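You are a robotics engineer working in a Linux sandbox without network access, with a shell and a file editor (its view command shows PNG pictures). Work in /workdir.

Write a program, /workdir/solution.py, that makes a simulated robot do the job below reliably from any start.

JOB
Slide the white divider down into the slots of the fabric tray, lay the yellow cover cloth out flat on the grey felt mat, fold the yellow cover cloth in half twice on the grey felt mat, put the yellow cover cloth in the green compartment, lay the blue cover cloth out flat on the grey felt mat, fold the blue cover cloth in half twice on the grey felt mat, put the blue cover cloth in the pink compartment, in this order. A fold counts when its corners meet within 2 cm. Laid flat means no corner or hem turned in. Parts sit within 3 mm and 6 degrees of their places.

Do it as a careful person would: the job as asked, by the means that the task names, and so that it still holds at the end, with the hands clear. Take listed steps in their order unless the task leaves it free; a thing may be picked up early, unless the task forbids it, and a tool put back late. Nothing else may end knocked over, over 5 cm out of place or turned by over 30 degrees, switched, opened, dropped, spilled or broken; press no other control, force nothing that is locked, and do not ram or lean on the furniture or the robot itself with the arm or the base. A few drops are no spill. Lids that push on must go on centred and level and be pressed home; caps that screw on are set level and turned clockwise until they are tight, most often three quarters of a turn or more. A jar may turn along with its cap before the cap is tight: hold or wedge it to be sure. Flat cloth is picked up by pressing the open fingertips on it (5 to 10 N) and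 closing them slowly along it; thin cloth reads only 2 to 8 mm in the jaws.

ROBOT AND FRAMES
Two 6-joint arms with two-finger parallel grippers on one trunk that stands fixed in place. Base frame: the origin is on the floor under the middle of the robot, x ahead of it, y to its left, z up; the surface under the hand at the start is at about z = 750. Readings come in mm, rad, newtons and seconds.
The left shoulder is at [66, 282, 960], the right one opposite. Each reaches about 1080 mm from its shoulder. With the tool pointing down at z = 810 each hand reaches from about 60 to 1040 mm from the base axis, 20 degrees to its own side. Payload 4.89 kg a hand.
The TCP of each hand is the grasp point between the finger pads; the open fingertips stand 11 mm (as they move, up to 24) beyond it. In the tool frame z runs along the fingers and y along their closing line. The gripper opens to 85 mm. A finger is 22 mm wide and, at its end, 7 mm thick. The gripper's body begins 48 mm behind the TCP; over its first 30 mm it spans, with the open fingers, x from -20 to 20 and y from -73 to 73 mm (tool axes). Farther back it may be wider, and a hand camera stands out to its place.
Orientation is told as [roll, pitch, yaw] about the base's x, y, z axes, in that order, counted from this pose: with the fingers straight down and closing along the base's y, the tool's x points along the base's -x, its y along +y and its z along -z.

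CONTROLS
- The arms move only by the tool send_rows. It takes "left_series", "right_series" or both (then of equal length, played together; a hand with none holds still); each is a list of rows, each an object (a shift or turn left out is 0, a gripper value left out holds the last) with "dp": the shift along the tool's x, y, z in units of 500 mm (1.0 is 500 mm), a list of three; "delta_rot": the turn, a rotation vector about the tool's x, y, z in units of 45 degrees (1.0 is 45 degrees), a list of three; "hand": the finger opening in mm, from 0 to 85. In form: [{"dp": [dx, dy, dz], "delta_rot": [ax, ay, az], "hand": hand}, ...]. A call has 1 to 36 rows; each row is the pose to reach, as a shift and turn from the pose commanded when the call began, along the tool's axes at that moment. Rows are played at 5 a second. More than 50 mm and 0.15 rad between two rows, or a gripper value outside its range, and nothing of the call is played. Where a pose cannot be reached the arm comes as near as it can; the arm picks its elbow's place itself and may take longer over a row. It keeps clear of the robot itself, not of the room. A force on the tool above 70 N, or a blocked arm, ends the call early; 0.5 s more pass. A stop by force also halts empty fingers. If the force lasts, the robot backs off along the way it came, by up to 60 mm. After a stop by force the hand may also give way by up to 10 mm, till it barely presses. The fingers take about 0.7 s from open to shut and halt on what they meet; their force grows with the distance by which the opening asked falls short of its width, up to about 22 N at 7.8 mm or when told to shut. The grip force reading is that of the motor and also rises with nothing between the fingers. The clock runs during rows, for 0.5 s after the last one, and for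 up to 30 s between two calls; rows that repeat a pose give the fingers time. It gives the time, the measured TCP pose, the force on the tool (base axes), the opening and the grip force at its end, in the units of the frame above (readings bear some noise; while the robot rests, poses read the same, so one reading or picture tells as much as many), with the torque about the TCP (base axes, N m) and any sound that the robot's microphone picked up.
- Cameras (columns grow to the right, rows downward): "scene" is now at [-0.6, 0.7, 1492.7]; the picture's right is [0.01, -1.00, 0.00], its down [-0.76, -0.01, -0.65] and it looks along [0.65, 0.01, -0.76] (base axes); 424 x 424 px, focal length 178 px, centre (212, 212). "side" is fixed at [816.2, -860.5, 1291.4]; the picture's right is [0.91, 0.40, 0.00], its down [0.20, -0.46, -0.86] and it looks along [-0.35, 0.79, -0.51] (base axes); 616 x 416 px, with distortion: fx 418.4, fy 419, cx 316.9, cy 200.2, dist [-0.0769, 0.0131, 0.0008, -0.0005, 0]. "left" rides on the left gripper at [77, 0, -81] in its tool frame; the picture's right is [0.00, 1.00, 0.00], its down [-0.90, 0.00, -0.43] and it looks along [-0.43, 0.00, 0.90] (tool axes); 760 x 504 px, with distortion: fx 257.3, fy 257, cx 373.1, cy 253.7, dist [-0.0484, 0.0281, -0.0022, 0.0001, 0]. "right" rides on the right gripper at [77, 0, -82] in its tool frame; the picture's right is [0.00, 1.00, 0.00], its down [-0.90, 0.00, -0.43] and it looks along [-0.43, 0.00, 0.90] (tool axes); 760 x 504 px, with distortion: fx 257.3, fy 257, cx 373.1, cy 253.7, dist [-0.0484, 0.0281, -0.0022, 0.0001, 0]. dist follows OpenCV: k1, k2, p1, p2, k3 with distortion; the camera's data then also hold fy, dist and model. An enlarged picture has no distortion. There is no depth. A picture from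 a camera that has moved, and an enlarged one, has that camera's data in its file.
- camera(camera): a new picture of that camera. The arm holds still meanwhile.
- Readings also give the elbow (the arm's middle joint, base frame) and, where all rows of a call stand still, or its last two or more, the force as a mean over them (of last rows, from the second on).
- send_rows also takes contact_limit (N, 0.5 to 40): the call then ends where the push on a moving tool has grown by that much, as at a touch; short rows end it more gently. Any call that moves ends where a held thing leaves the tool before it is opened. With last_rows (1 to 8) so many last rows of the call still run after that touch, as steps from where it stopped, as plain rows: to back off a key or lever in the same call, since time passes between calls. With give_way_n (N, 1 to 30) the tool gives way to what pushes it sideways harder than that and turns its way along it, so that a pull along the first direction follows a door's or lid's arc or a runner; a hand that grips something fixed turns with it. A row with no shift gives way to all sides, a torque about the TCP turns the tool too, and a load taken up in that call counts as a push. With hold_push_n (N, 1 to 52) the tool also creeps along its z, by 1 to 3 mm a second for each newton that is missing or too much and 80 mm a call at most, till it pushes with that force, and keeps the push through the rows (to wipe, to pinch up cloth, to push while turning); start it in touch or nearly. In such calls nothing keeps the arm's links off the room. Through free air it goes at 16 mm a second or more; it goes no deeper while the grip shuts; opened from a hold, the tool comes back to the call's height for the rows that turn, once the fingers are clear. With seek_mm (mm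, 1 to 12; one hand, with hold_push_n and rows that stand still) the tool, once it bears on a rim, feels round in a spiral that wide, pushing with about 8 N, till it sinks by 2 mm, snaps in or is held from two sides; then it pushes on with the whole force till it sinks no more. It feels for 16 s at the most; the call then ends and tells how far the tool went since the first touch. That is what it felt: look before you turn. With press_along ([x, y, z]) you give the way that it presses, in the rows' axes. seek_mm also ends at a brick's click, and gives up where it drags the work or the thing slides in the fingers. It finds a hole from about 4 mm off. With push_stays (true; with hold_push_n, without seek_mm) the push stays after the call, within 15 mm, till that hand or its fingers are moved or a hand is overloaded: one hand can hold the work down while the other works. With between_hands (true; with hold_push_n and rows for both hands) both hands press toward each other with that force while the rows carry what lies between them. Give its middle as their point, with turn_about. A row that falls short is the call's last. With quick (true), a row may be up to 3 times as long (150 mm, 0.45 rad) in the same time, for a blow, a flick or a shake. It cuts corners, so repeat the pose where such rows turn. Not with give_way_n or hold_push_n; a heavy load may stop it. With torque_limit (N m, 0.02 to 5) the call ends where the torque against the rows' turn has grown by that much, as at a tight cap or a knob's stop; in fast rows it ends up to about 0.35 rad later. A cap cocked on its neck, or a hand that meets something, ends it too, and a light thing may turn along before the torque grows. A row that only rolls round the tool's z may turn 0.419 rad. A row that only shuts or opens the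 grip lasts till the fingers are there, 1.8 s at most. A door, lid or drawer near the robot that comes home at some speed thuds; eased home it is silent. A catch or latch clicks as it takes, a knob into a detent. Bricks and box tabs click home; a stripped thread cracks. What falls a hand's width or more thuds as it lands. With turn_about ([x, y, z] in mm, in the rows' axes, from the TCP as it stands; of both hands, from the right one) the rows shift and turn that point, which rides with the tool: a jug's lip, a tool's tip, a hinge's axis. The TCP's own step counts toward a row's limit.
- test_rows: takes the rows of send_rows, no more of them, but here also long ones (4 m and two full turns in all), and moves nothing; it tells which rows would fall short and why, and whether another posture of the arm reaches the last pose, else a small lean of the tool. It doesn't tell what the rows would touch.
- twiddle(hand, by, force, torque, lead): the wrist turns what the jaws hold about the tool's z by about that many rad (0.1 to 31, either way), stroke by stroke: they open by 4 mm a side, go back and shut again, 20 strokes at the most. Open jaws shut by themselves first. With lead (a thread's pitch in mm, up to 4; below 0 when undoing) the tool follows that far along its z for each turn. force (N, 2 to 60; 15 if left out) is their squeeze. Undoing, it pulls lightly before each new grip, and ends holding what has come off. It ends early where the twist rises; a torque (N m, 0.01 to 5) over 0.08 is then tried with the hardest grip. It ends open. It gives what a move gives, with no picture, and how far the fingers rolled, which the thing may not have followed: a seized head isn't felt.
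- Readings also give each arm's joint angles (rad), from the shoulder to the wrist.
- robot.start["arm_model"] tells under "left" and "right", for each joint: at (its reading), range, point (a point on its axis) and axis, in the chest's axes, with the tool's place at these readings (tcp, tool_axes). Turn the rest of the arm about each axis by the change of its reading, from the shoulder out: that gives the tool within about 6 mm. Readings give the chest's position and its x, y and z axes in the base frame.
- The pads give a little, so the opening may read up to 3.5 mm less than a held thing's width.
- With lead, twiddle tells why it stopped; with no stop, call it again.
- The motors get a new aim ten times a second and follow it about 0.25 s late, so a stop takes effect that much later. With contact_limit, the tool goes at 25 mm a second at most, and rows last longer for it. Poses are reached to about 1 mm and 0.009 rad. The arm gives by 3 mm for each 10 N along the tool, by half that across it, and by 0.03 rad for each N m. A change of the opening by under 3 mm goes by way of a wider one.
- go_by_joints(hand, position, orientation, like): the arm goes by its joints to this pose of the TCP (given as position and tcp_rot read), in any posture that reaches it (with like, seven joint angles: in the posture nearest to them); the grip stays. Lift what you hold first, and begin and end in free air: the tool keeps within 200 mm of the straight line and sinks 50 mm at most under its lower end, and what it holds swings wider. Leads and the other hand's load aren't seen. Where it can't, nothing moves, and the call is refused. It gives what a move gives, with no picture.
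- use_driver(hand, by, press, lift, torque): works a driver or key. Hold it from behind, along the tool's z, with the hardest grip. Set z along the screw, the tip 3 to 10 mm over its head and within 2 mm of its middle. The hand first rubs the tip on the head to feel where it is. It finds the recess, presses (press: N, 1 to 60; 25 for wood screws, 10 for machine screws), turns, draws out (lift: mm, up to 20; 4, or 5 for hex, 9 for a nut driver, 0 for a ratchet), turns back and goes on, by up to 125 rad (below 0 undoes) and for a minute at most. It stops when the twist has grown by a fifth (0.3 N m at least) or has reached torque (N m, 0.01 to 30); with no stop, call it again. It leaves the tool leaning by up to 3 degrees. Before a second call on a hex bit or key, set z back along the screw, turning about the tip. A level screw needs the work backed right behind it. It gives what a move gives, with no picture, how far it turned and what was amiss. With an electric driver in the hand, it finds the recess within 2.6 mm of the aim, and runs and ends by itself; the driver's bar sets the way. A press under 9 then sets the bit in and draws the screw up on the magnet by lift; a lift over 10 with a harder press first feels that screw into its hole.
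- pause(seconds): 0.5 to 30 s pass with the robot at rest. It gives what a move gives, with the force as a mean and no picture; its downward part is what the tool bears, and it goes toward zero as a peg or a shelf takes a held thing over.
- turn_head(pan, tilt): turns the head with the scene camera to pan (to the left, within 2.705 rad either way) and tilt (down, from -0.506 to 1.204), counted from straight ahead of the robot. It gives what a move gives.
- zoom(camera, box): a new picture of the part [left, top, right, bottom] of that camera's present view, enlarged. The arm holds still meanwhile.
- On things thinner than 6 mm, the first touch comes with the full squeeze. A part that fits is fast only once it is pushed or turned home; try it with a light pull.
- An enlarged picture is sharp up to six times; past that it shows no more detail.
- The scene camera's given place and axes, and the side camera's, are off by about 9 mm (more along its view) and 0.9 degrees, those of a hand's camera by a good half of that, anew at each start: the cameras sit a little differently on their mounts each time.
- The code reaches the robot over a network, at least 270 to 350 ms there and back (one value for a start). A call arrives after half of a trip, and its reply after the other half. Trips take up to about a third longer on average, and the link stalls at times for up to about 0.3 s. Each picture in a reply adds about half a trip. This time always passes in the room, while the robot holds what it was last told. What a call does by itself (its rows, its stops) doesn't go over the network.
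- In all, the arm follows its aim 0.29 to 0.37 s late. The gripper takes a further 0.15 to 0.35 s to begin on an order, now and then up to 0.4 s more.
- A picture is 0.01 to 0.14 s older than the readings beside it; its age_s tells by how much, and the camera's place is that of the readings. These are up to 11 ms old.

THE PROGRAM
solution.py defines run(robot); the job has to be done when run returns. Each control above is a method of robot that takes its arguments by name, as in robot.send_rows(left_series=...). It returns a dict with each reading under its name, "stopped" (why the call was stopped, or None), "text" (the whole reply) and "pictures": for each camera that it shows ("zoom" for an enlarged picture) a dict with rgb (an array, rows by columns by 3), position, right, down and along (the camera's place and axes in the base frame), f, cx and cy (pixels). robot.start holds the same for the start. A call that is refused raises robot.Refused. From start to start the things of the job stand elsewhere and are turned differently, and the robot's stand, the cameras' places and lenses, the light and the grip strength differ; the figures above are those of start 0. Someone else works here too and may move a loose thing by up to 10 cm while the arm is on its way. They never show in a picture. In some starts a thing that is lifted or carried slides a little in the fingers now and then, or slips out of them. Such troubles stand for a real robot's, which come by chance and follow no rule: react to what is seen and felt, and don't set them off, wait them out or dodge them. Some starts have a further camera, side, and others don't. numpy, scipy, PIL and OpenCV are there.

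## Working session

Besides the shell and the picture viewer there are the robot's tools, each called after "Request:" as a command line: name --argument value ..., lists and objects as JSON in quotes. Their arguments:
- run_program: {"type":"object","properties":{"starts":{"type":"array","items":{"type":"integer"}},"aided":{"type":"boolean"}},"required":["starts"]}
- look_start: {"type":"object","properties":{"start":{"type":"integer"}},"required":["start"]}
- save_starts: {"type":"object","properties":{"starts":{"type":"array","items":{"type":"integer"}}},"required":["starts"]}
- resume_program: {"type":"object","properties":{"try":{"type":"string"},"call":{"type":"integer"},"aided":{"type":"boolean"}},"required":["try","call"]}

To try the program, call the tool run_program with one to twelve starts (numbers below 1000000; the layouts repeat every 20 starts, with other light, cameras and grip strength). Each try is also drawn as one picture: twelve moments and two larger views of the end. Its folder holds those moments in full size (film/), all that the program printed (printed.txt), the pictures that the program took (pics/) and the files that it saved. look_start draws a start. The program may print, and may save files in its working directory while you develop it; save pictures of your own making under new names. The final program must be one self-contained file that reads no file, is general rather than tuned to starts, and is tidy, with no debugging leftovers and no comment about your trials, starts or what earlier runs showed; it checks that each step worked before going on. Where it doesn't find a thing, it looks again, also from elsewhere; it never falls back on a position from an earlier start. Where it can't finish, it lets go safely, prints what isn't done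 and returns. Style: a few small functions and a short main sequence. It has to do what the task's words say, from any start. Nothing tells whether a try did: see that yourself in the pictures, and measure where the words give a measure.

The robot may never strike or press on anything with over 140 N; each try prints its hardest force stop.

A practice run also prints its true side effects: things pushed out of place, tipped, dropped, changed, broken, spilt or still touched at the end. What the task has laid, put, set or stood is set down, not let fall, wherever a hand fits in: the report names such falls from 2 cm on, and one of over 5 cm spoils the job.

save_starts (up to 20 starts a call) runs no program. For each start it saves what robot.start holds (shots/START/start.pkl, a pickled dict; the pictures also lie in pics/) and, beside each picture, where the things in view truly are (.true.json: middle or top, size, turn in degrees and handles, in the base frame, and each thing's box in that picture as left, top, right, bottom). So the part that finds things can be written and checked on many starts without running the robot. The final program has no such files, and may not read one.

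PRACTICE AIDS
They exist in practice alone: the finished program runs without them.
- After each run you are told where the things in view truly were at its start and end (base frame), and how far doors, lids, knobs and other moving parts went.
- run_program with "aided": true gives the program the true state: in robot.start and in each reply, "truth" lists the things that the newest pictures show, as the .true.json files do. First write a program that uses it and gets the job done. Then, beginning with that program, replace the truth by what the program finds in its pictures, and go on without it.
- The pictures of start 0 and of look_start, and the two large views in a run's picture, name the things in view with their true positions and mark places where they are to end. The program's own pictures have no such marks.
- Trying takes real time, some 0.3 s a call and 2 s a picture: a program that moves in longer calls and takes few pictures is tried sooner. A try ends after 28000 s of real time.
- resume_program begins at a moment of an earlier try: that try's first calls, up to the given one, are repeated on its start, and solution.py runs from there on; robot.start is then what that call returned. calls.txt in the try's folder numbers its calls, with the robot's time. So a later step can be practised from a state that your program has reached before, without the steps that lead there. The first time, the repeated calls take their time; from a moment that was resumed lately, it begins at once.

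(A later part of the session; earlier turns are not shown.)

View /workdir/dev/m.png

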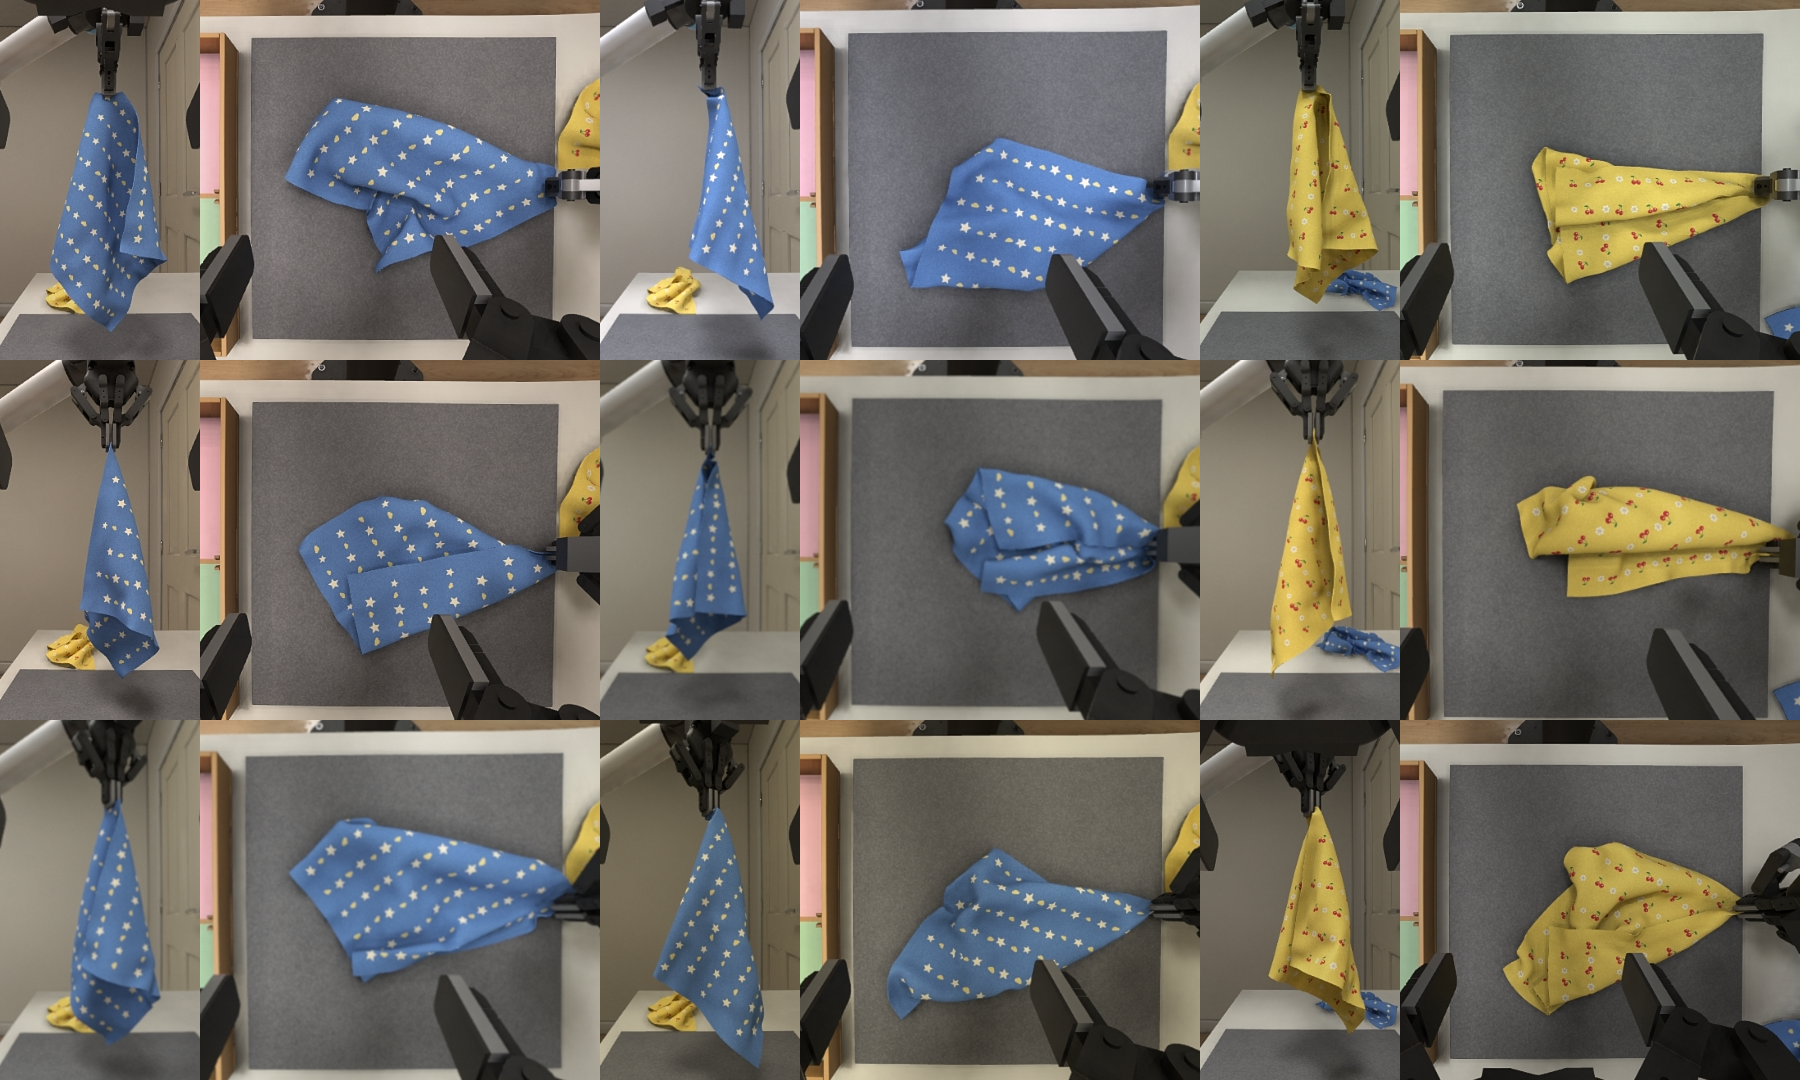

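```bash
mkdir -p /workdir/src && cd /workdir && cat > src/10_base.py <<'EOF'
"""Fit the divider, then flatten, fold and stow the two cover cloths (mm, degrees)."""
import itertools
from collections import namedtuple

import cv2
import numpy as np
from scipy.ndimage import binary_fill_holes, gaussian_filter1d, map_coordinates
from scipy.optimize import least_squares
from scipy.spatial.transform import Rotation

HANDS = ("left", "right")
OUTWARD = {"left": 1.0, "right": -1.0}
FINGERS_DOWN = np.diag([-1.0, 1.0, -1.0])
CAMERA_IN_TOOL = np.array([77.0, 0.0, -82.0])
CAMERA_PITCH = 25.5
UP = np.array([0.0, 0.0, 1.0])

Pose = namedtuple("Pose", "pos rot grip", defaults=(None, None))


class Failed(Exception):
    """A step of the job could not be completed."""


# ---------------------------------------------------------------- geometry

def xyz(xy, z):
    return np.array([xy[0], xy[1], z], float)


def unit(v):
    return np.asarray(v, float) / np.linalg.norm(v)


def heading(degrees):
    return np.array([np.cos(np.radians(degrees)), np.sin(np.radians(degrees))])


def bearing(v):
    return np.degrees(np.arctan2(v[1], v[0]))


def across(v):
    return np.array([-v[1], v[0]])


def wrap(angle, period=360.0, around=0.0):
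    return (angle - around + period / 2) % period - period / 2 + around


def aim(yaw=0.0, pitch=0.0, roll=0.0):
    """Tool orientation; the fingers close along the bearing yaw + 90."""
    return Rotation.from_euler("xyz", [roll, pitch, yaw], degrees=True).as_matrix() @ FINGERS_DOWN


def tip_reach(opening):
    """How far the fingertips stand beyond the TCP."""
    return float(np.interp(opening, [0, 10, 25, 40, 60, 85], [24.2, 24.4, 23.8, 22.4, 18.7, 10.7]))


# ---------------------------------------------------------------- arms

class Arms:
    """Moves the hands to poses in the base frame and keeps the newest readings."""

    def __init__(self, robot):
        self.robot = robot
        self.readings = robot.start
        self.commanded = {hand: self.pose(hand) for hand in HANDS}

    def pose(self, hand):
        turn = Rotation.from_euler("xyz", self.readings[hand + "_tcp_rot"]).as_matrix()
        return Pose(np.array(self.readings[hand + "_position"], float), turn @ FINGERS_DOWN)

    def opening(self, hand):
        return self.readings[hand + "_grip_width"]

    def force(self, hand):
        return np.array(self.readings.get(hand + "_mean force", self.readings[hand + "_contact_force"]))

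    def wait(self, seconds):
        self.readings = self.robot.pause(seconds=seconds)

    def row(self, hand, pose):
        pos, rot, _ = self.commanded[hand]
        row = {"dp": (rot.T @ (pose.pos - pos) / 500).tolist(),
               "delta_rot": (Rotation.from_matrix(rot.T @ pose.rot).as_rotvec() / (np.pi / 4)).tolist()}
        return row if pose.grip is None else {**row, "hand": float(pose.grip)}

    def play(self, paths, **options):
        """Plays one pose a row for each hand; tells why it stopped early, if it did."""
        length = max(len(path) for path in paths.values())
        paths = {hand: path + path[-1:] * (length - len(path)) for hand, path in paths.items()}
        for first in range(0, length, 36):
            parts = {hand: path[first:first + 36] for hand, path in paths.items()}
            series = {hand + "_series": [self.row(hand, pose) for pose in part] for hand, part in parts.items()}
            self.readings = self.robot.send_rows(**series, **options)
            for hand, part in parts.items():
                reached = self.pose(hand)
                astray = (self.readings["stopped"] or "hold_push_n" in options
                          or np.linalg.norm(reached.pos - part[-1].pos) > 4)
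                self.commanded[hand] = reached if astray else part[-1]
            if self.readings["stopped"]:
                return self.readings["stopped"]
        return None

    def plan(self, *stages, speed=200.0):
        """Eased straight moves; a stage gives each moving hand its next pose."""
        now = {hand: self.commanded[hand] for stage in stages for hand in stage}
        paths = {hand: [] for hand in now}
        for stage in stages:
            goals = {hand: stage.get(hand, Pose(pose.pos)) for hand, pose in now.items()}
            shifts = {h: 0 * UP if g.pos is None else g.pos - now[h].pos for h, g in goals.items()}
            turns = {h: 0 * UP if g.rot is None else turn_between(now[h].rot, g.rot) for h, g in goals.items()}
            rows = max(max(np.linalg.norm(shifts[h]) / (speed / 5), np.linalg.norm(turns[h]) / 0.14) for h in now)
            for hand, (pos, rot, _) in now.items():
                paths[hand] += [Pose(pos + t * shifts[hand],
                                     Rotation.from_rotvec(t * turns[hand]).as_matrix() @ rot, goals[hand].grip)
                                for t in eased(rows)]
            now = {hand: path[-1] for hand, path in paths.items()}
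        return paths

    def move(self, *stages, speed=200.0, rest=0, **options):
        paths = self.plan(*stages, speed=speed)
        return self.play({hand: path + path[-1:] * rest for hand, path in paths.items()}, **options)

    def move_exactly(self, hand, pose):
        """Moves there and takes out what the readings show to be left over."""
        self.move({hand: pose})
        for _ in range(4):
            reached = self.pose(hand)
            if (np.linalg.norm(reached.pos - pose.pos) < 0.4
                    and np.linalg.norm(turn_between(reached.rot, pose.rot)) < 0.003):
                break
            self.commanded[hand] = reached
            self.move({hand: pose})


def turn_between(start, end):
    return Rotation.from_matrix(end @ start.T).as_rotvec()


def eased(rows):
    """Shares of a move after each row, starting and ending slowly; none exceeds 1 / rows."""
    ramp = int(min(3, rows / 2))
    count = max(1, int(np.ceil(rows)) + ramp)
    steps = np.minimum(np.minimum(np.arange(1, count + 1), np.arange(count, 0, -1)), ramp + 1)
    return np.cumsum(steps) / steps.sum()


# ---------------------------------------------------------------- cameras

class View:
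    """A picture with its camera; mount holds the camera's shift and turn from its reported place."""

    def __init__(self, picture, mount=np.zeros(6)):
        self.picture = picture
        self.rgb = np.asarray(picture["rgb"])
        axes = np.array([picture["right"], picture["down"], picture["along"]], float)
        self.pos = np.asarray(picture["position"], float) + axes.T @ mount[:3]
        self.axes = Rotation.from_rotvec(mount[3:]).as_matrix() @ axes
        self.focal = np.array([picture["f"], picture.get("fy", picture["f"])])
        self.centre = np.array([picture["cx"], picture["cy"]]) - 0.5
        self.dist = np.asarray(picture.get("dist", np.zeros(5)), float)

    def pixels(self, points):
        local = (np.asarray(points, float) - self.pos) @ self.axes.T
        depth = np.maximum(local[..., 2], 1e-3)
        x, y = np.clip(local[..., 0] / depth, -3, 3), np.clip(local[..., 1] / depth, -3, 3)
        k1, k2, p1, p2, k3 = self.dist
        r2 = x * x + y * y
        radial = 1 + r2 * (k1 + r2 * (k2 + r2 * k3))
        bent = np.stack([x * radial + 2 * p1 * x * y + p2 * (r2 + 2 * x * x),
                         y * radial + 2 * p2 * x * y + p1 * (r2 + 2 * y * y)], -1)
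        return bent * self.focal + self.centre

    def rays(self, pixels):
        bent = (np.asarray(pixels, float).reshape(-1, 1, 2) - self.centre) / self.focal
        straight = cv2.undistortPoints(bent, np.eye(3), self.dist).reshape(-1, 2)
        return np.c_[straight, np.ones(len(straight))] @ self.axes

    def on_plane(self, pixels, z):
        rays = self.rays(pixels)
        return self.pos[:2] + rays[:, :2] * ((z - self.pos[2]) / rays[:, 2:])

    def colours(self, points):
        """The colours seen at a grid of points; black where they lie outside the picture."""
        at = self.pixels(points).astype(np.float32)
        return cv2.remap(self.rgb.astype(np.float32), at[..., 0], at[..., 1], cv2.INTER_LINEAR)


def camera_over(xy, z, yaw=0.0, tilt=0.0, grip=None):
    """The tool pose whose camera, at height z, looks down toward xy, tilted by that much."""
    rot = aim(yaw, CAMERA_PITCH + tilt)
    return Pose(xyz(xy, z) - rot @ CAMERA_IN_TOOL, rot, grip)
EOF
cat > dev/hooks.py <<'EOF'


# ======================= development only =======================
import os, time, pickle, json
_T0 = time.time()
_LOG = open("log.txt", "w", buffering=1)


def log(*a):
    print(*a, file=_LOG)


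def start_no():
    return int(os.getcwd().rsplit("start", 1)[1].split("_")[0])


def say(arms, tag):
    L = arms.readings
    out = f"[{tag}] t={L['time']:.1f} real={time.time()-_T0:.0f} stop={L['stopped']}"
    for s in HANDS:
        out += f"\n    {s[0]} {L[s+'_position']} {np.round(np.degrees(L[s+'_tcp_rot']),1).tolist()} F{L.get(s+'_mean force', L[s+'_contact_force'])} w{L[s+'_grip_width']} g{L[s+'_grasp_force']}"
    log(out)


def truth(reply, name):
    for t in reply.get("truth") or []:
        if t["name"].startswith(name):
            return t


def true_corners(reply, name, tag=""):
    t = truth(reply, name)
    if t:
        c = np.array(t["own_corners"])
        log("   TRUTH", tag, name, c.astype(int).tolist(), t["lies_open"], "top", t["top_z"],
            "sides", np.round(np.linalg.norm(c - np.roll(c, -1, 0), axis=1)).astype(int).tolist())
        return c
EOF
cat > dev/exp.py <<'EOF'

def run(robot):
    a = Arms(robot)
    data = {}
    def snap(key, hand, box=None):
        r = robot.camera(camera=hand) if box is None else robot.zoom(camera=hand, box=box)
        p = r["pictures"][hand if box is None else "zoom"]
        data[key] = dict(pic=p, truth=r.get("truth"), pose=tuple(a.pose(hand)[:2]))
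    c = np.array([625., -15])
    park = {h: Pose(np.array([600., OUTWARD[h] * 330, 1020]), aim(), 0) for h in HANDS}
    a.move(park)
    for h in HANDS:
        s = OUTWARD[h]
        for i, (yaw, tilt, z) in enumerate([(0, 0, 1120), (-80 * s, -20, 1040), (-80 * s, 15, 1060), (0, -25, 1020), (70 * s, 0, 1050)]):
            a.move({h: camera_over(c + heading(yaw) * (np.tan(np.radians(tilt)) * (z - 754) + 30), z, yaw, tilt)})
            say(a, f"{h}{i}")
            snap(f"{h}{i}", h)
        a.move({h: park[h]})
    h = "right"
    a.move({h: camera_over((633, -350), 1100, 0, 0)}); snap("trayhigh", h)
    a.move({h: camera_over((633, -315), 960, 0, 0, 85)}); snap("tray", h); snap("trayz", h, [230, 160, 520, 350]); snap("slot", h, [470, 225, 550, 280])
    d = truth(robot.start, "white divider")
    a.move({h: camera_over(d["centre"], 990, d["yaw"], 0, 85)}); snap("div", h); snap("divz", h, [230, 130, 520, 380])
    p = Pose(xyz(d["centre"], 860), aim(d["yaw"]), 40)
    a.move({h: p}); say(a, "above"); snap("divnear", h)
    for i in range(4):
        a.commanded[h] = a.pose(h); a.move({h: p}); say(a, "corr")
    a.move_exactly(h, Pose(xyz(d["centre"], 806), aim(d["yaw"]))); say(a, "down")
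    a.move({h: Pose(None, None, 0)}, rest=3); say(a, "grip")
    a.move({h: Pose(xyz(d["centre"], 860), None)}, speed=100); say(a, "lift"); snap("held", h)
    a.move({h: Pose(np.array([633., -315, 860]), aim(90))}, speed=150); say(a, "over"); snap("over", h)
    a.move({"left": camera_over((633, -100), 1000, -90, -30, 85)}); snap("overleft", "left")
    a.move_exactly(h, Pose(np.array([633., -315, 846]), aim(90))); say(a, "over"); snap("over2", h)
    a.move({h: Pose(np.array([633., -315, 802]))}, speed=25, contact_limit=8); say(a, "in"); snap("in", h)
    a.move({h: Pose(None, None, 30)}, rest=3)
    a.move({h: Pose(np.array([633., -315, 900]))}); say(a, "out"); snap("out", h)
    log(truth(data["out"], "white"), truth(data["out"], "fabric"))
    pickle.dump(data, open("data.pkl", "wb"))
EOF
cat src/10_base.py dev/hooks.py dev/exp.py > solution.py
```

```text
(no output)
```

Request:
run_program --starts '[2,4,8,11,14,16]' --aided true

```text
start 2: the program ran to its end; ended at 106 s after 61 calls; force stops 0; side effects: none; picture: runs/006_start2/film.png
truly, at the start (base frame, mm): white divider middle [615.0, -475.0, 779.0], turned -13.0 degrees; yellow cover cloth middle [556.0, 307.0, 767.0], its own corners [[517.0, 301.0, 752.0], [540.0, 397.0, 751.0], [505.0, 247.0, 774.0], [600.0, 181.0, 751.0]], 27% lying open; grey felt mat top [625.0, -15.0, 754.0], turned -90.0 degrees; green compartment top [723.0, -315.0, 757.0], turned -90.0 degrees; blue cover cloth middle [750.0, 308.0, 766.0], its own corners [[645.0, 335.0, 751.0], [712.0, 268.0, 751.0], [785.0, 182.0, 751.0], [804.0, 389.0, 751.0]], 35% lying open; pink compartment top [544.0, -315.0, 757.0], turned -90.0 degrees; fabric tray middle [633.0, -315.0, 770.0], turned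 -90.0 degrees; slotted stand middle [615.0, -475.0, 760.0], turned -103.0 degrees; light switch rocker middle [1036.0, 200.0, 1143.0], turned to 7.0 degrees (shut -7.0, open 7.0)
truly, at the end (base frame, mm): white divider middle [633.0, -314.0, 780.0], turned 90.0 degrees; yellow cover cloth middle [556.0, 307.0, 767.0], its own corners [[517.0, 301.0, 752.0], [540.0, 397.0, 751.0], [505.0, 247.0, 774.0], [600.0, 181.0, 751.0]], 27% lying open; grey felt mat top [625.0, -15.0, 754.0], turned -90.0 degrees; green compartment top [722.0, -315.0, 757.0], turned -90.0 degrees; blue cover cloth middle [750.0, 308.0, 766.0], its own corners [[645.0, 335.0, 751.0], [712.0, 268.0, 751.0], [785.0, 182.0, 751.0], [804.0, 389.0, 751.0]], 35% lying open; pink compartment top [543.0, -315.0, 757.0], turned -90.0 degrees; fabric tray middle [633.0, -315.0, 770.0], turned -90.0 degrees; slotted stand middle [615.0, -474.0, 760.0], turned -103.0 degrees
truly, parts that move: light switch rocker turns from -7 (shut) to 7 (open) degrees: 7 at the start, 7 to 7 on the way, 7 at the end

start 4: the program ran to its end; ended at 99 s after 61 calls; force stops 0; side effects: none; picture: runs/006_start4/film.png
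truly, at the start (base frame, mm): white divider middle [536.0, -478.0, 779.0], turned -3.0 degrees; yellow cover cloth middle [556.0, 307.0, 767.0], its own corners [[517.0, 301.0, 752.0], [540.0, 397.0, 751.0], [505.0, 247.0, 774.0], [600.0, 181.0, 751.0]], 27% lying open; grey felt mat top [625.0, -15.0, 754.0], turned -90.0 degrees; green compartment top [723.0, -315.0, 757.0], turned -90.0 degrees; blue cover cloth middle [750.0, 308.0, 766.0], its own corners [[645.0, 335.0, 751.0], [712.0, 268.0, 751.0], [785.0, 182.0, 751.0], [804.0, 389.0, 751.0]], 35% lying open; pink compartment top [544.0, -315.0, 757.0], turned -90.0 degrees; fabric tray middle [633.0, -315.0, 770.0], turned -90.0 degrees; slotted stand middle [536.0, -478.0, 760.0], turned -93.0 degrees
truly, at the end (base frame, mm): white divider middle [633.0, -316.0, 780.0], turned 90.0 degrees; yellow cover cloth middle [556.0, 307.0, 767.0], its own corners [[517.0, 301.0, 752.0], [540.0, 397.0, 751.0], [505.0, 247.0, 774.0], [600.0, 181.0, 751.0]], 27% lying open; grey felt mat top [625.0, -15.0, 754.0], turned -90.0 degrees; green compartment top [722.0, -315.0, 757.0], turned -90.0 degrees; blue cover cloth middle [750.0, 308.0, 766.0], its own corners [[645.0, 335.0, 751.0], [712.0, 268.0, 751.0], [785.0, 182.0, 751.0], [804.0, 389.0, 751.0]], 35% lying open; pink compartment top [543.0, -315.0, 757.0], turned -90.0 degrees; fabric tray middle [633.0, -315.0, 770.0], turned -90.0 degrees; slotted stand middle [536.0, -478.0, 760.0], turned -93.0 degrees
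truly, parts that move: light switch rocker turns from -7 (shut) to 7 (open) degrees: 7 at the start, 7 to 7 on the way, 7 at the end

start 8: the program ran to its end; ended at 102 s after 61 calls; force stops 0; side effects: none; picture: runs/006_start8/film.png
truly, at the start (base frame, mm): white divider middle [727.0, -492.0, 779.0], turned -39.0 degrees; yellow cover cloth middle [556.0, 307.0, 767.0], its own corners [[517.0, 301.0, 752.0], [540.0, 397.0, 751.0], [505.0, 247.0, 774.0], [600.0, 181.0, 751.0]], 27% lying open; grey felt mat top [625.0, -15.0, 754.0], turned -90.0 degrees; green compartment top [723.0, -315.0, 757.0], turned -90.0 degrees; blue cover cloth middle [750.0, 308.0, 766.0], its own corners [[645.0, 335.0, 751.0], [712.0, 268.0, 751.0], [785.0, 182.0, 751.0], [804.0, 389.0, 751.0]], 35% lying open; pink compartment top [544.0, -315.0, 757.0], turned -90.0 degrees; fabric tray middle [633.0, -315.0, 770.0], turned -90.0 degrees; light switch rocker middle [1036.0, 200.0, 1143.0], turned to 7.0 degrees (shut -7.0, open 7.0); slotted stand middle [727.0, -492.0, 760.0], turned -129.0 degrees
truly, at the end (base frame, mm): white divider middle [634.0, -316.0, 780.0], turned 90.0 degrees; yellow cover cloth middle [556.0, 307.0, 767.0], its own corners [[517.0, 301.0, 752.0], [540.0, 397.0, 751.0], [505.0, 247.0, 774.0], [600.0, 181.0, 751.0]], 27% lying open; grey felt mat top [625.0, -15.0, 754.0], turned -90.0 degrees; green compartment top [723.0, -315.0, 757.0], turned -90.0 degrees; blue cover cloth middle [750.0, 308.0, 766.0], its own corners [[645.0, 335.0, 751.0], [712.0, 268.0, 751.0], [785.0, 182.0, 751.0], [804.0, 389.0, 751.0]], 35% lying open; pink compartment top [544.0, -315.0, 757.0], turned -90.0 degrees; fabric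 tray middle [633.0, -315.0, 770.0], turned -90.0 degrees; slotted stand middle [727.0, -492.0, 760.0], turned -129.0 degrees
truly, parts that move: light switch rocker turns from -7 (shut) to 7 (open) degrees: 7 at the start, 7 to 7 on the way, 7 at the end

start 11: the program ran to its end; ended at 101 s after 61 calls; force stops 0; side effects: none; picture: runs/006_start11/film.png
truly, at the start (base frame, mm): white divider middle [610.0, -517.0, 779.0], turned 8.0 degrees; yellow cover cloth middle [556.0, 307.0, 767.0], its own corners [[517.0, 301.0, 752.0], [540.0, 397.0, 751.0], [505.0, 247.0, 774.0], [600.0, 181.0, 751.0]], 27% lying open; grey felt mat top [625.0, -15.0, 754.0], turned -90.0 degrees; green compartment top [723.0, -315.0, 757.0], turned -90.0 degrees; blue cover cloth middle [750.0, 308.0, 766.0], its own corners [[645.0, 335.0, 751.0], [712.0, 268.0, 751.0], [785.0, 182.0, 751.0], [804.0, 389.0, 751.0]], 35% lying open; pink compartment top [544.0, -315.0, 757.0], turned -90.0 degrees; fabric tray middle [633.0, -315.0, 770.0], turned -90.0 degrees; slotted stand middle [610.0, -517.0, 760.0], turned -82.0 degrees; light switch rocker middle [1036.0, 200.0, 1143.0], turned to 7.0 degrees (shut -7.0, open 7.0)
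truly, at the end (base frame, mm): white divider middle [633.0, -315.0, 780.0], turned 90.0 degrees; yellow cover cloth middle [556.0, 307.0, 767.0], its own corners [[517.0, 301.0, 752.0], [540.0, 397.0, 751.0], [505.0, 247.0, 774.0], [600.0, 181.0, 751.0]], 27% lying open; grey felt mat top [625.0, -15.0, 754.0], turned -90.0 degrees; green compartment top [722.0, -315.0, 757.0], turned -90.0 degrees; blue cover cloth middle [750.0, 308.0, 766.0], its own corners [[645.0, 335.0, 751.0], [712.0, 268.0, 751.0], [785.0, 182.0, 751.0], [804.0, 389.0, 751.0]], 35% lying open; pink compartment top [543.0, -315.0, 757.0], turned -90.0 degrees; fabric tray middle [633.0, -315.0, 770.0], turned -90.0 degrees; slotted stand middle [610.0, -517.0, 760.0], turned -82.0 degrees
truly, parts that move: light switch rocker turns from -7 (shut) to 7 (open) degrees: 7 at the start, 7 to 7 on the way, 7 at the end

start 14: the program ran to its end; ended at 96 s after 61 calls; force stops 0; side effects: none; picture: runs/006_start14/film.png
truly, at the start (base frame, mm): white divider middle [642.0, -452.0, 779.0], turned 6.0 degrees; yellow cover cloth middle [556.0, 307.0, 767.0], its own corners [[517.0, 301.0, 752.0], [540.0, 397.0, 751.0], [505.0, 247.0, 774.0], [600.0, 181.0, 751.0]], 27% lying open; grey felt mat top [625.0, -15.0, 754.0], turned -90.0 degrees; green compartment top [723.0, -315.0, 757.0], turned -90.0 degrees; blue cover cloth middle [750.0, 308.0, 766.0], its own corners [[645.0, 335.0, 751.0], [712.0, 268.0, 751.0], [785.0, 182.0, 751.0], [804.0, 389.0, 751.0]], 35% lying open; pink compartment top [544.0, -315.0, 757.0], turned -90.0 degrees; fabric tray middle [633.0, -315.0, 770.0], turned -90.0 degrees; slotted stand middle [642.0, -452.0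, 760.0], turned -84.0 degrees; light switch rocker middle [1036.0, 200.0, 1143.0], turned to 7.0 degrees (shut -7.0, open 7.0)
truly, at the end (base frame, mm): white divider middle [633.0, -314.0, 780.0], turned 90.0 degrees; yellow cover cloth middle [556.0, 307.0, 767.0], its own corners [[517.0, 301.0, 752.0], [540.0, 397.0, 751.0], [505.0, 247.0, 774.0], [600.0, 181.0, 751.0]], 27% lying open; grey felt mat top [625.0, -15.0, 754.0], turned -90.0 degrees; green compartment top [723.0, -315.0, 757.0], turned -90.0 degrees; blue cover cloth middle [750.0, 308.0, 766.0], its own corners [[645.0, 335.0, 751.0], [712.0, 268.0, 751.0], [785.0, 182.0, 751.0], [804.0, 389.0, 751.0]], 35% lying open; pink compartment top [544.0, -315.0, 757.0], turned -90.0 degrees; fabric tray middle [633.0, -315.0, 770.0], turned -90.0 degrees; slotted stand middle [642.0, -452.0, 760.0], turned -84.0 degrees
truly, parts that move: light switch rocker turns from -7 (shut) to 7 (open) degrees: 7 at the start, 7 to 7 on the way, 7 at the end

start 16: the program ran to its end; ended at 102 s after 61 calls; force stops 0; side effects: none; picture: runs/006_start16/film.png
truly, at the start (base frame, mm): white divider middle [559.0, -482.0, 779.0], turned 4.0 degrees; yellow cover cloth middle [556.0, 307.0, 767.0], its own corners [[517.0, 301.0, 752.0], [540.0, 397.0, 751.0], [505.0, 247.0, 774.0], [600.0, 181.0, 751.0]], 27% lying open; grey felt mat top [625.0, -15.0, 754.0], turned -90.0 degrees; green compartment top [723.0, -315.0, 757.0], turned -90.0 degrees; blue cover cloth middle [750.0, 308.0, 766.0], its own corners [[645.0, 335.0, 751.0], [712.0, 268.0, 751.0], [785.0, 182.0, 751.0], [804.0, 389.0, 751.0]], 35% lying open; pink compartment top [544.0, -315.0, 757.0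], turned -90.0 degrees; fabric tray middle [633.0, -315.0, 770.0], turned -90.0 degrees; slotted stand middle [559.0, -482.0, 760.0], turned -86.0 degrees; light switch rocker middle [1036.0, 200.0, 1143.0], turned to 7.0 degrees (shut -7.0, open 7.0)
truly, at the end (base frame, mm): white divider middle [633.0, -315.0, 780.0], turned 90.0 degrees; yellow cover cloth middle [556.0, 307.0, 767.0], its own corners [[517.0, 301.0, 752.0], [540.0, 397.0, 751.0], [505.0, 247.0, 774.0], [600.0, 181.0, 751.0]], 27% lying open; grey felt mat top [625.0, -15.0, 754.0], turned -90.0 degrees; green compartment top [722.0, -315.0, 757.0], turned -90.0 degrees; blue cover cloth middle [750.0, 308.0, 766.0], its own corners [[645.0, 335.0, 751.0], [712.0, 268.0, 751.0], [785.0, 182.0, 751.0], [804.0, 389.0, 751.0]], 35% lying open; pink compartment top [543.0, -315.0, 757.0], turned -90.0 degrees; fabric tray middle [633.0, -315.0, 770.0], turned -90.0 degrees; slotted stand middle [559.0, -482.0, 760.0], turned -86.0 degrees
truly, parts that move: light switch rocker turns from -7 (shut) to 7 (open) degrees: 7 at the start, 7 to 7 on the way, 7 at the end
```

```bash
cd /workdir; grep -v "^    l" runs/006_start2/log.txt | tail -26 | cut -c1-170; python3 - <<'EOF'
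import pickle,cv2,numpy as np
d=pickle.load(open('runs/006_start14/data.pkl','rb'))
ks=['left0','left1','right2','trayhigh','trayz','slot','divz','divnear','held','over2','overleft','out']
ims=[cv2.resize(d[k]['pic']['rgb'],(506,336),interpolation=cv2.INTER_AREA) for k in ks]
cv2.imwrite('dev/m.png',np.vstack([np.hstack(ims[i:i+3]) for i in range(0,12,3)])[...,::-1])
EOF
```

```text
    r [647.2, -75.2, 942.1] [-0.2, 25.8, -69.9] F[-0.5, 0.2, 0.1] w0.0 g15.5
[above] t=62.4 real=70 stop=None
    r [615.3, -474.1, 858.3] [0.3, 0.3, -12.9] F[0.4, 0.2, -0.7] w39.5 g0.2
[corr] t=64.3 real=72 stop=None
    r [615.0, -475.0, 859.5] [-0.1, -0.2, -12.9] F[0.4, 0.2, -0.5] w39.5 g0.1
[corr] t=65.5 real=73 stop=None
    r [615.2, -475.0, 860.7] [-0.1, -0.2, -12.9] F[-0.2, -0.2, -0.5] w39.5 g0.1
[corr] t=66.8 real=74 stop=None
    r [615.3, -476.1, 859.8] [-0.2, 0.3, -13.4] F[-0.9, -0.3, 0.4] w39.5 g0.2
[corr] t=68.0 real=75 stop=None
    r [615.3, -475.1, 859.4] [0.4, -0.1, -12.9] F[-0.3, 0.3, 0.3] w39.5 g0.0
[down] t=74.5 real=80 stop=None
    r [615.2, -474.2, 805.6] [0.4, -0.1, -13.4] F[-0.9, -0.2, -0.8] w39.5 g0.0
[grip] t=77.0 real=82 stop=None
    r [615.3, -474.2, 805.5] [0.3, 0.4, -13.4] F[-0.17, 0.13, 0.14] w4.9 g18.3
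[lift] t=79.0 real=84 stop=None
    r [614.8, -474.0, 859.7] [0.3, 0.2, -13.4] F[-1.1, -0.1, 0.3] w4.9 g18.7
[over] t=83.8 real=89 stop=None
    r [633.1, -314.6, 859.6] [0.3, -0.4, 89.7] F[-0.1, -0.6, 0.0] w4.9 g18.7
[over] t=95.9 real=103 stop=None
    r [632.4, -314.7, 846.5] [-0.2, 0.2, 89.7] F[0.0, 0.4, -0.6] w4.9 g18.5
[in] t=100.1 real=108 stop=stopped in row 12 (right hand): the force on the tool changed by as much as was asked; the commanded pose now lies on the row's line, as far al
    r [632.6, -314.1, 806.4] [-0.2, 0.2, 89.8] F[0.4, 1.1, 0.6] w4.9 g18.3
[out] t=104.9 real=113 stop=None
    r [634.6, -314.9, 899.7] [-0.2, 0.2, 89.8] F[0.1, -0.1, 0.0] w29.8 g0.1
{'name': 'white divider', 'centre': [633.0, -314.0, 780.0], 'size': [174.0, 5.0, 46.0], 'yaw': 90.0, 'tilt': 0, 'foot_top_z': [757.0, 803.0]} {'name': 'fabric tray', 'cen
```

View /workdir/dev/m.png

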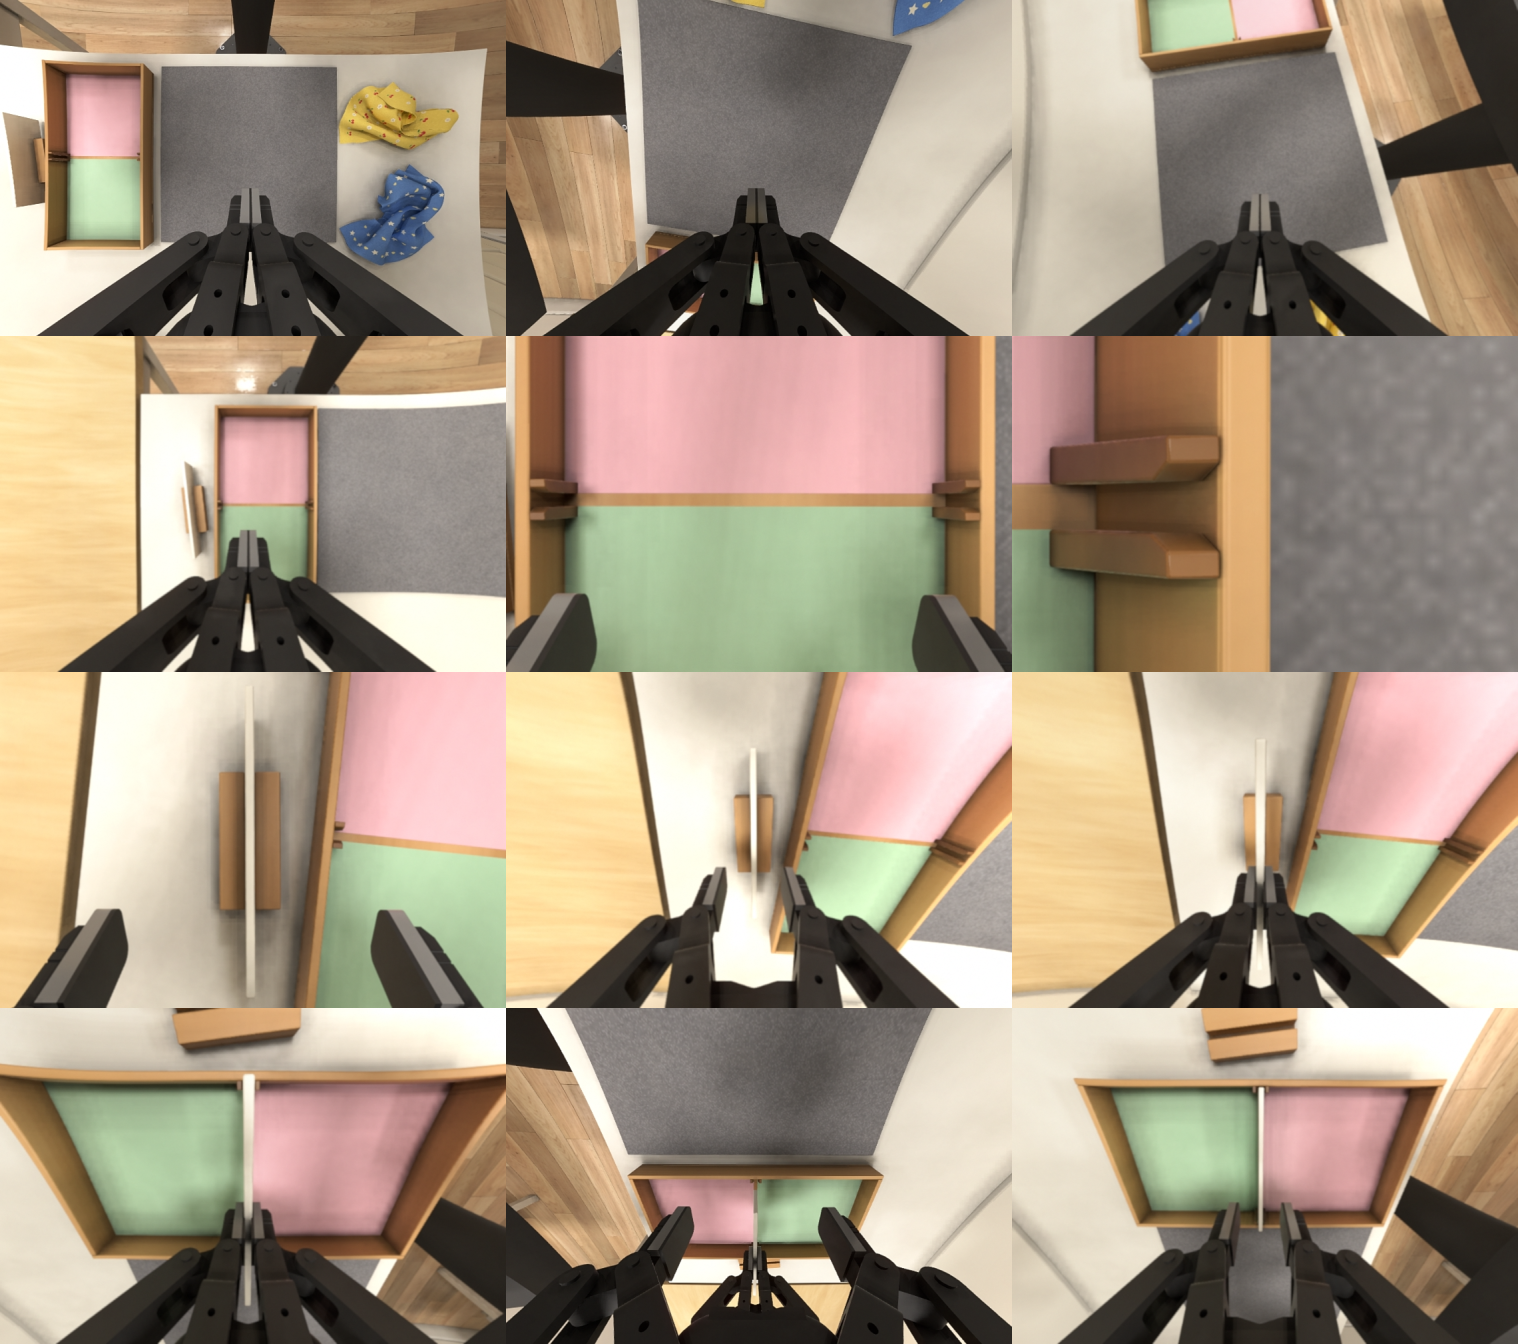

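```bash
cd /workdir && cat > dev/t_col.py <<'EOF'
exec(open('src/10_base.py').read())
import pickle
np.set_printoptions(linewidth=200,suppress=True)
def patch(v,c,z,r=20):
    g=np.stack(np.meshgrid(np.linspace(-r,r,15)+c[0],np.linspace(-r,r,15)+c[1],[z],indexing='ij'),-1)[:,:,0]
    p=v.colours(g).reshape(-1,3); p=p[p.sum(1)>0]
    return np.median(p,0) if len(p) else np.ones(3)
def hsv(c): 
    h=cv2.cvtColor(np.float32(c/255).reshape(1,1,3),cv2.COLOR_RGB2HSV)[0,0]; return "%3d/%2d/%3d"%(h[0],h[1]*100,h[2]*100)
for i in range(20):
    s=pickle.load(open(f'shots/{i}/start.pkl','rb'))
    r=View(s['pictures']['right']); l=View(s['pictures']['left'])
    m=patch(r,(600,-60),754,50); g=m.mean()/m; ml=patch(l,(600,100),754,50); gl=ml.mean()/ml
    print("%2d"%i,'mat',hsv(m),hsv(ml),'| pink',hsv(patch(r,(560,-315),757)*g),'green',hsv(patch(r,(690,-315),757)*g),'rim',hsv(patch(r,(580,-224),790,1)*g),'desk',hsv(patch(r,(600,-650),750)*g),'tab',hsv(patch(r,(860,-200),750)*g),'| yel',hsv(patch(l,(560,260),775)*gl),'blue',hsv(patch(l,(780,300),770)*gl),'tab',hsv(patch(l,(650,400),750,10)*gl),'floor',hsv(patch(l,(600,550),750,10)*gl))
EOF
python3 dev/t_col.py
```

```text
 0 mat 339/ 2/ 34  20/ 2/ 37 | pink 346/17/ 92 green 121/16/ 84 rim  27/38/ 66 desk  41/32/ 88 tab  63/ 4/ 86 | yel  46/59/ 72 blue 217/48/ 41 tab  53/ 6/ 65 floor  32/43/ 36
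 1 mat   7/ 6/ 38 356/ 4/ 55 | pink 349/19/ 82 green 122/16/ 81 rim  34/38/ 60 desk  44/30/ 86 tab  77/ 4/ 86 | yel  47/58/ 91 blue 215/48/ 60 tab  55/ 7/ 71 floor  30/42/ 53
 2 mat 247/ 5/ 40 217/ 7/ 40 | pink 349/13/101 green 117/16/ 93 rim  29/37/ 87 desk  40/33/ 96 tab  50/ 7/ 92 | yel  44/57/ 86 blue 216/46/ 55 tab  53/ 6/ 80 floor  31/42/ 40
 3 mat 105/ 1/ 33  27/ 3/ 39 | pink 348/21/ 78 green 123/17/ 81 rim  32/42/ 63 desk  39/33/ 86 tab  61/ 5/ 84 | yel  47/59/ 70 blue 216/49/ 39 tab  53/ 5/ 65 floor  33/36/ 43
 4 mat  24/13/ 37  25/13/ 31 | pink 348/21/ 78 green 119/17/ 66 rim  32/41/ 60 desk  39/36/ 76 tab  60/ 5/ 69 | yel  45/58/ 61 blue 217/49/ 39 tab  54/ 7/ 51 floor  32/43/ 37
 5 mat  19/ 8/ 38  13/ 4/ 33 | pink 347/19/ 85 green 120/17/ 73 rim  31/37/ 70 desk  40/33/ 84 tab  57/ 5/ 77 | yel  45/60/ 67 blue 216/46/ 40 tab  57/ 5/ 60 floor  31/42/ 38
 6 mat  38/ 3/ 31  15/ 3/ 44 | pink 349/22/ 71 green 121/17/ 71 rim  30/44/ 52 desk  38/34/ 75 tab  54/ 6/ 74 | yel  46/59/ 79 blue 216/44/ 47 tab  59/ 5/ 74 floor  34/35/ 53
 7 mat  26/ 3/ 42 191/ 1/ 38 | pink 350/20/ 94 green 118/17/ 80 rim  30/42/ 28 desk  40/34/ 93 tab  54/ 6/ 86 | yel  46/60/ 75 blue 215/48/ 41 tab  53/ 6/ 70 floor  31/41/ 44
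 8 mat  38/10/ 33  45/ 8/ 37 | pink 345/20/ 86 green 123/17/ 69 rim 349/23/ 58 desk  39/35/ 83 tab  59/ 5/ 72 | yel  46/59/ 73 blue 214/47/ 38 tab  58/ 4/ 68 floor  34/34/ 48
 9 mat  28/ 1/ 47 167/ 2/ 40 | pink 348/16/ 99 green 115/17/ 87 rim  32/43/ 58 desk  41/32/ 99 tab  50/ 6/ 91 | yel  45/59/ 76 blue 216/51/ 56 tab  52/ 6/ 71 floor  32/39/ 56
10 mat  39/15/ 29  39/ 9/ 39 | pink 345/20/ 78 green 128/17/ 76 rim  33/38/ 60 desk  39/33/ 78 tab  71/ 4/ 77 | yel  46/60/ 69 blue 217/47/ 37 tab  54/ 5/ 61 floor  31/42/ 37
11 mat  23/ 3/ 28  12/ 3/ 46 | pink 345/17/ 78 green 121/16/ 70 rim  36/33/ 37 desk  43/30/ 76 tab  72/ 4/ 72 | yel  46/58/ 80 blue 215/45/ 44 tab  58/ 5/ 76 floor  34/39/ 40
12 mat 356/ 3/ 36  10/ 3/ 31 | pink 349/20/ 94 green 120/17/ 77 rim  30/47/ 36 desk  39/34/ 90 tab  58/ 6/ 81 | yel  46/60/ 63 blue 216/47/ 38 tab  58/ 5/ 59 floor  32/41/ 37
13 mat  21/ 9/ 33  19/ 3/ 38 | pink 348/21/ 67 green 125/17/ 68 rim  38/13/ 44 desk  39/34/ 71 tab  62/ 5/ 70 | yel  45/59/ 68 blue 217/46/ 39 tab  58/ 6/ 64 floor  33/38/ 42
14 mat  27/ 8/ 48  22/ 7/ 49 | pink 334/11/ 95 green 124/16/ 95 rim  33/39/ 77 desk  45/29/ 95 tab 108/ 4/ 98 | yel  47/57/ 87 blue 216/47/ 51 tab  57/ 5/ 81 floor  33/38/ 55
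15 mat  36/ 2/ 38 183/ 2/ 39 | pink 348/17/ 90 green 117/17/ 80 rim  26/36/ 76 desk  40/33/ 87 tab  58/ 5/ 84 | yel  46/59/ 76 blue 217/48/ 42 tab  54/ 6/ 68 floor  31/41/ 42
16 mat 204/ 5/ 45 127/ 3/ 45 | pink 340/13/102 green 119/16/ 97 rim  32/38/ 77 desk  45/30/102 tab  34/ 6/102 | yel  46/58/ 82 blue 217/47/ 44 tab  49/ 7/ 72 floor  33/38/ 48
17 mat 202/ 2/ 45 194/ 1/ 44 | pink 353/22/ 82 green 114/17/ 75 rim  28/50/ 61 desk  38/34/ 98 tab  49/ 7/ 84 | yel  46/58/ 75 blue 217/49/ 48 tab  51/ 7/ 67 floor  32/42/ 43
18 mat 313/ 1/ 45  16/ 8/ 38 | pink 347/13/ 99 green 116/17/ 89 rim  28/36/ 85 desk  44/31/ 99 tab  66/ 5/ 94 | yel  46/61/ 66 blue 218/50/ 45 tab  59/ 5/ 58 floor  29/43/ 38
19 mat  34/ 4/ 49  45/ 5/ 42 | pink 344/13/ 97 green 118/16/ 87 rim  30/38/ 79 desk  42/30/ 95 tab  53/ 4/ 91 | yel  46/59/ 85 blue 216/45/ 48 tab  58/ 5/ 81 floor  33/39/ 54
```

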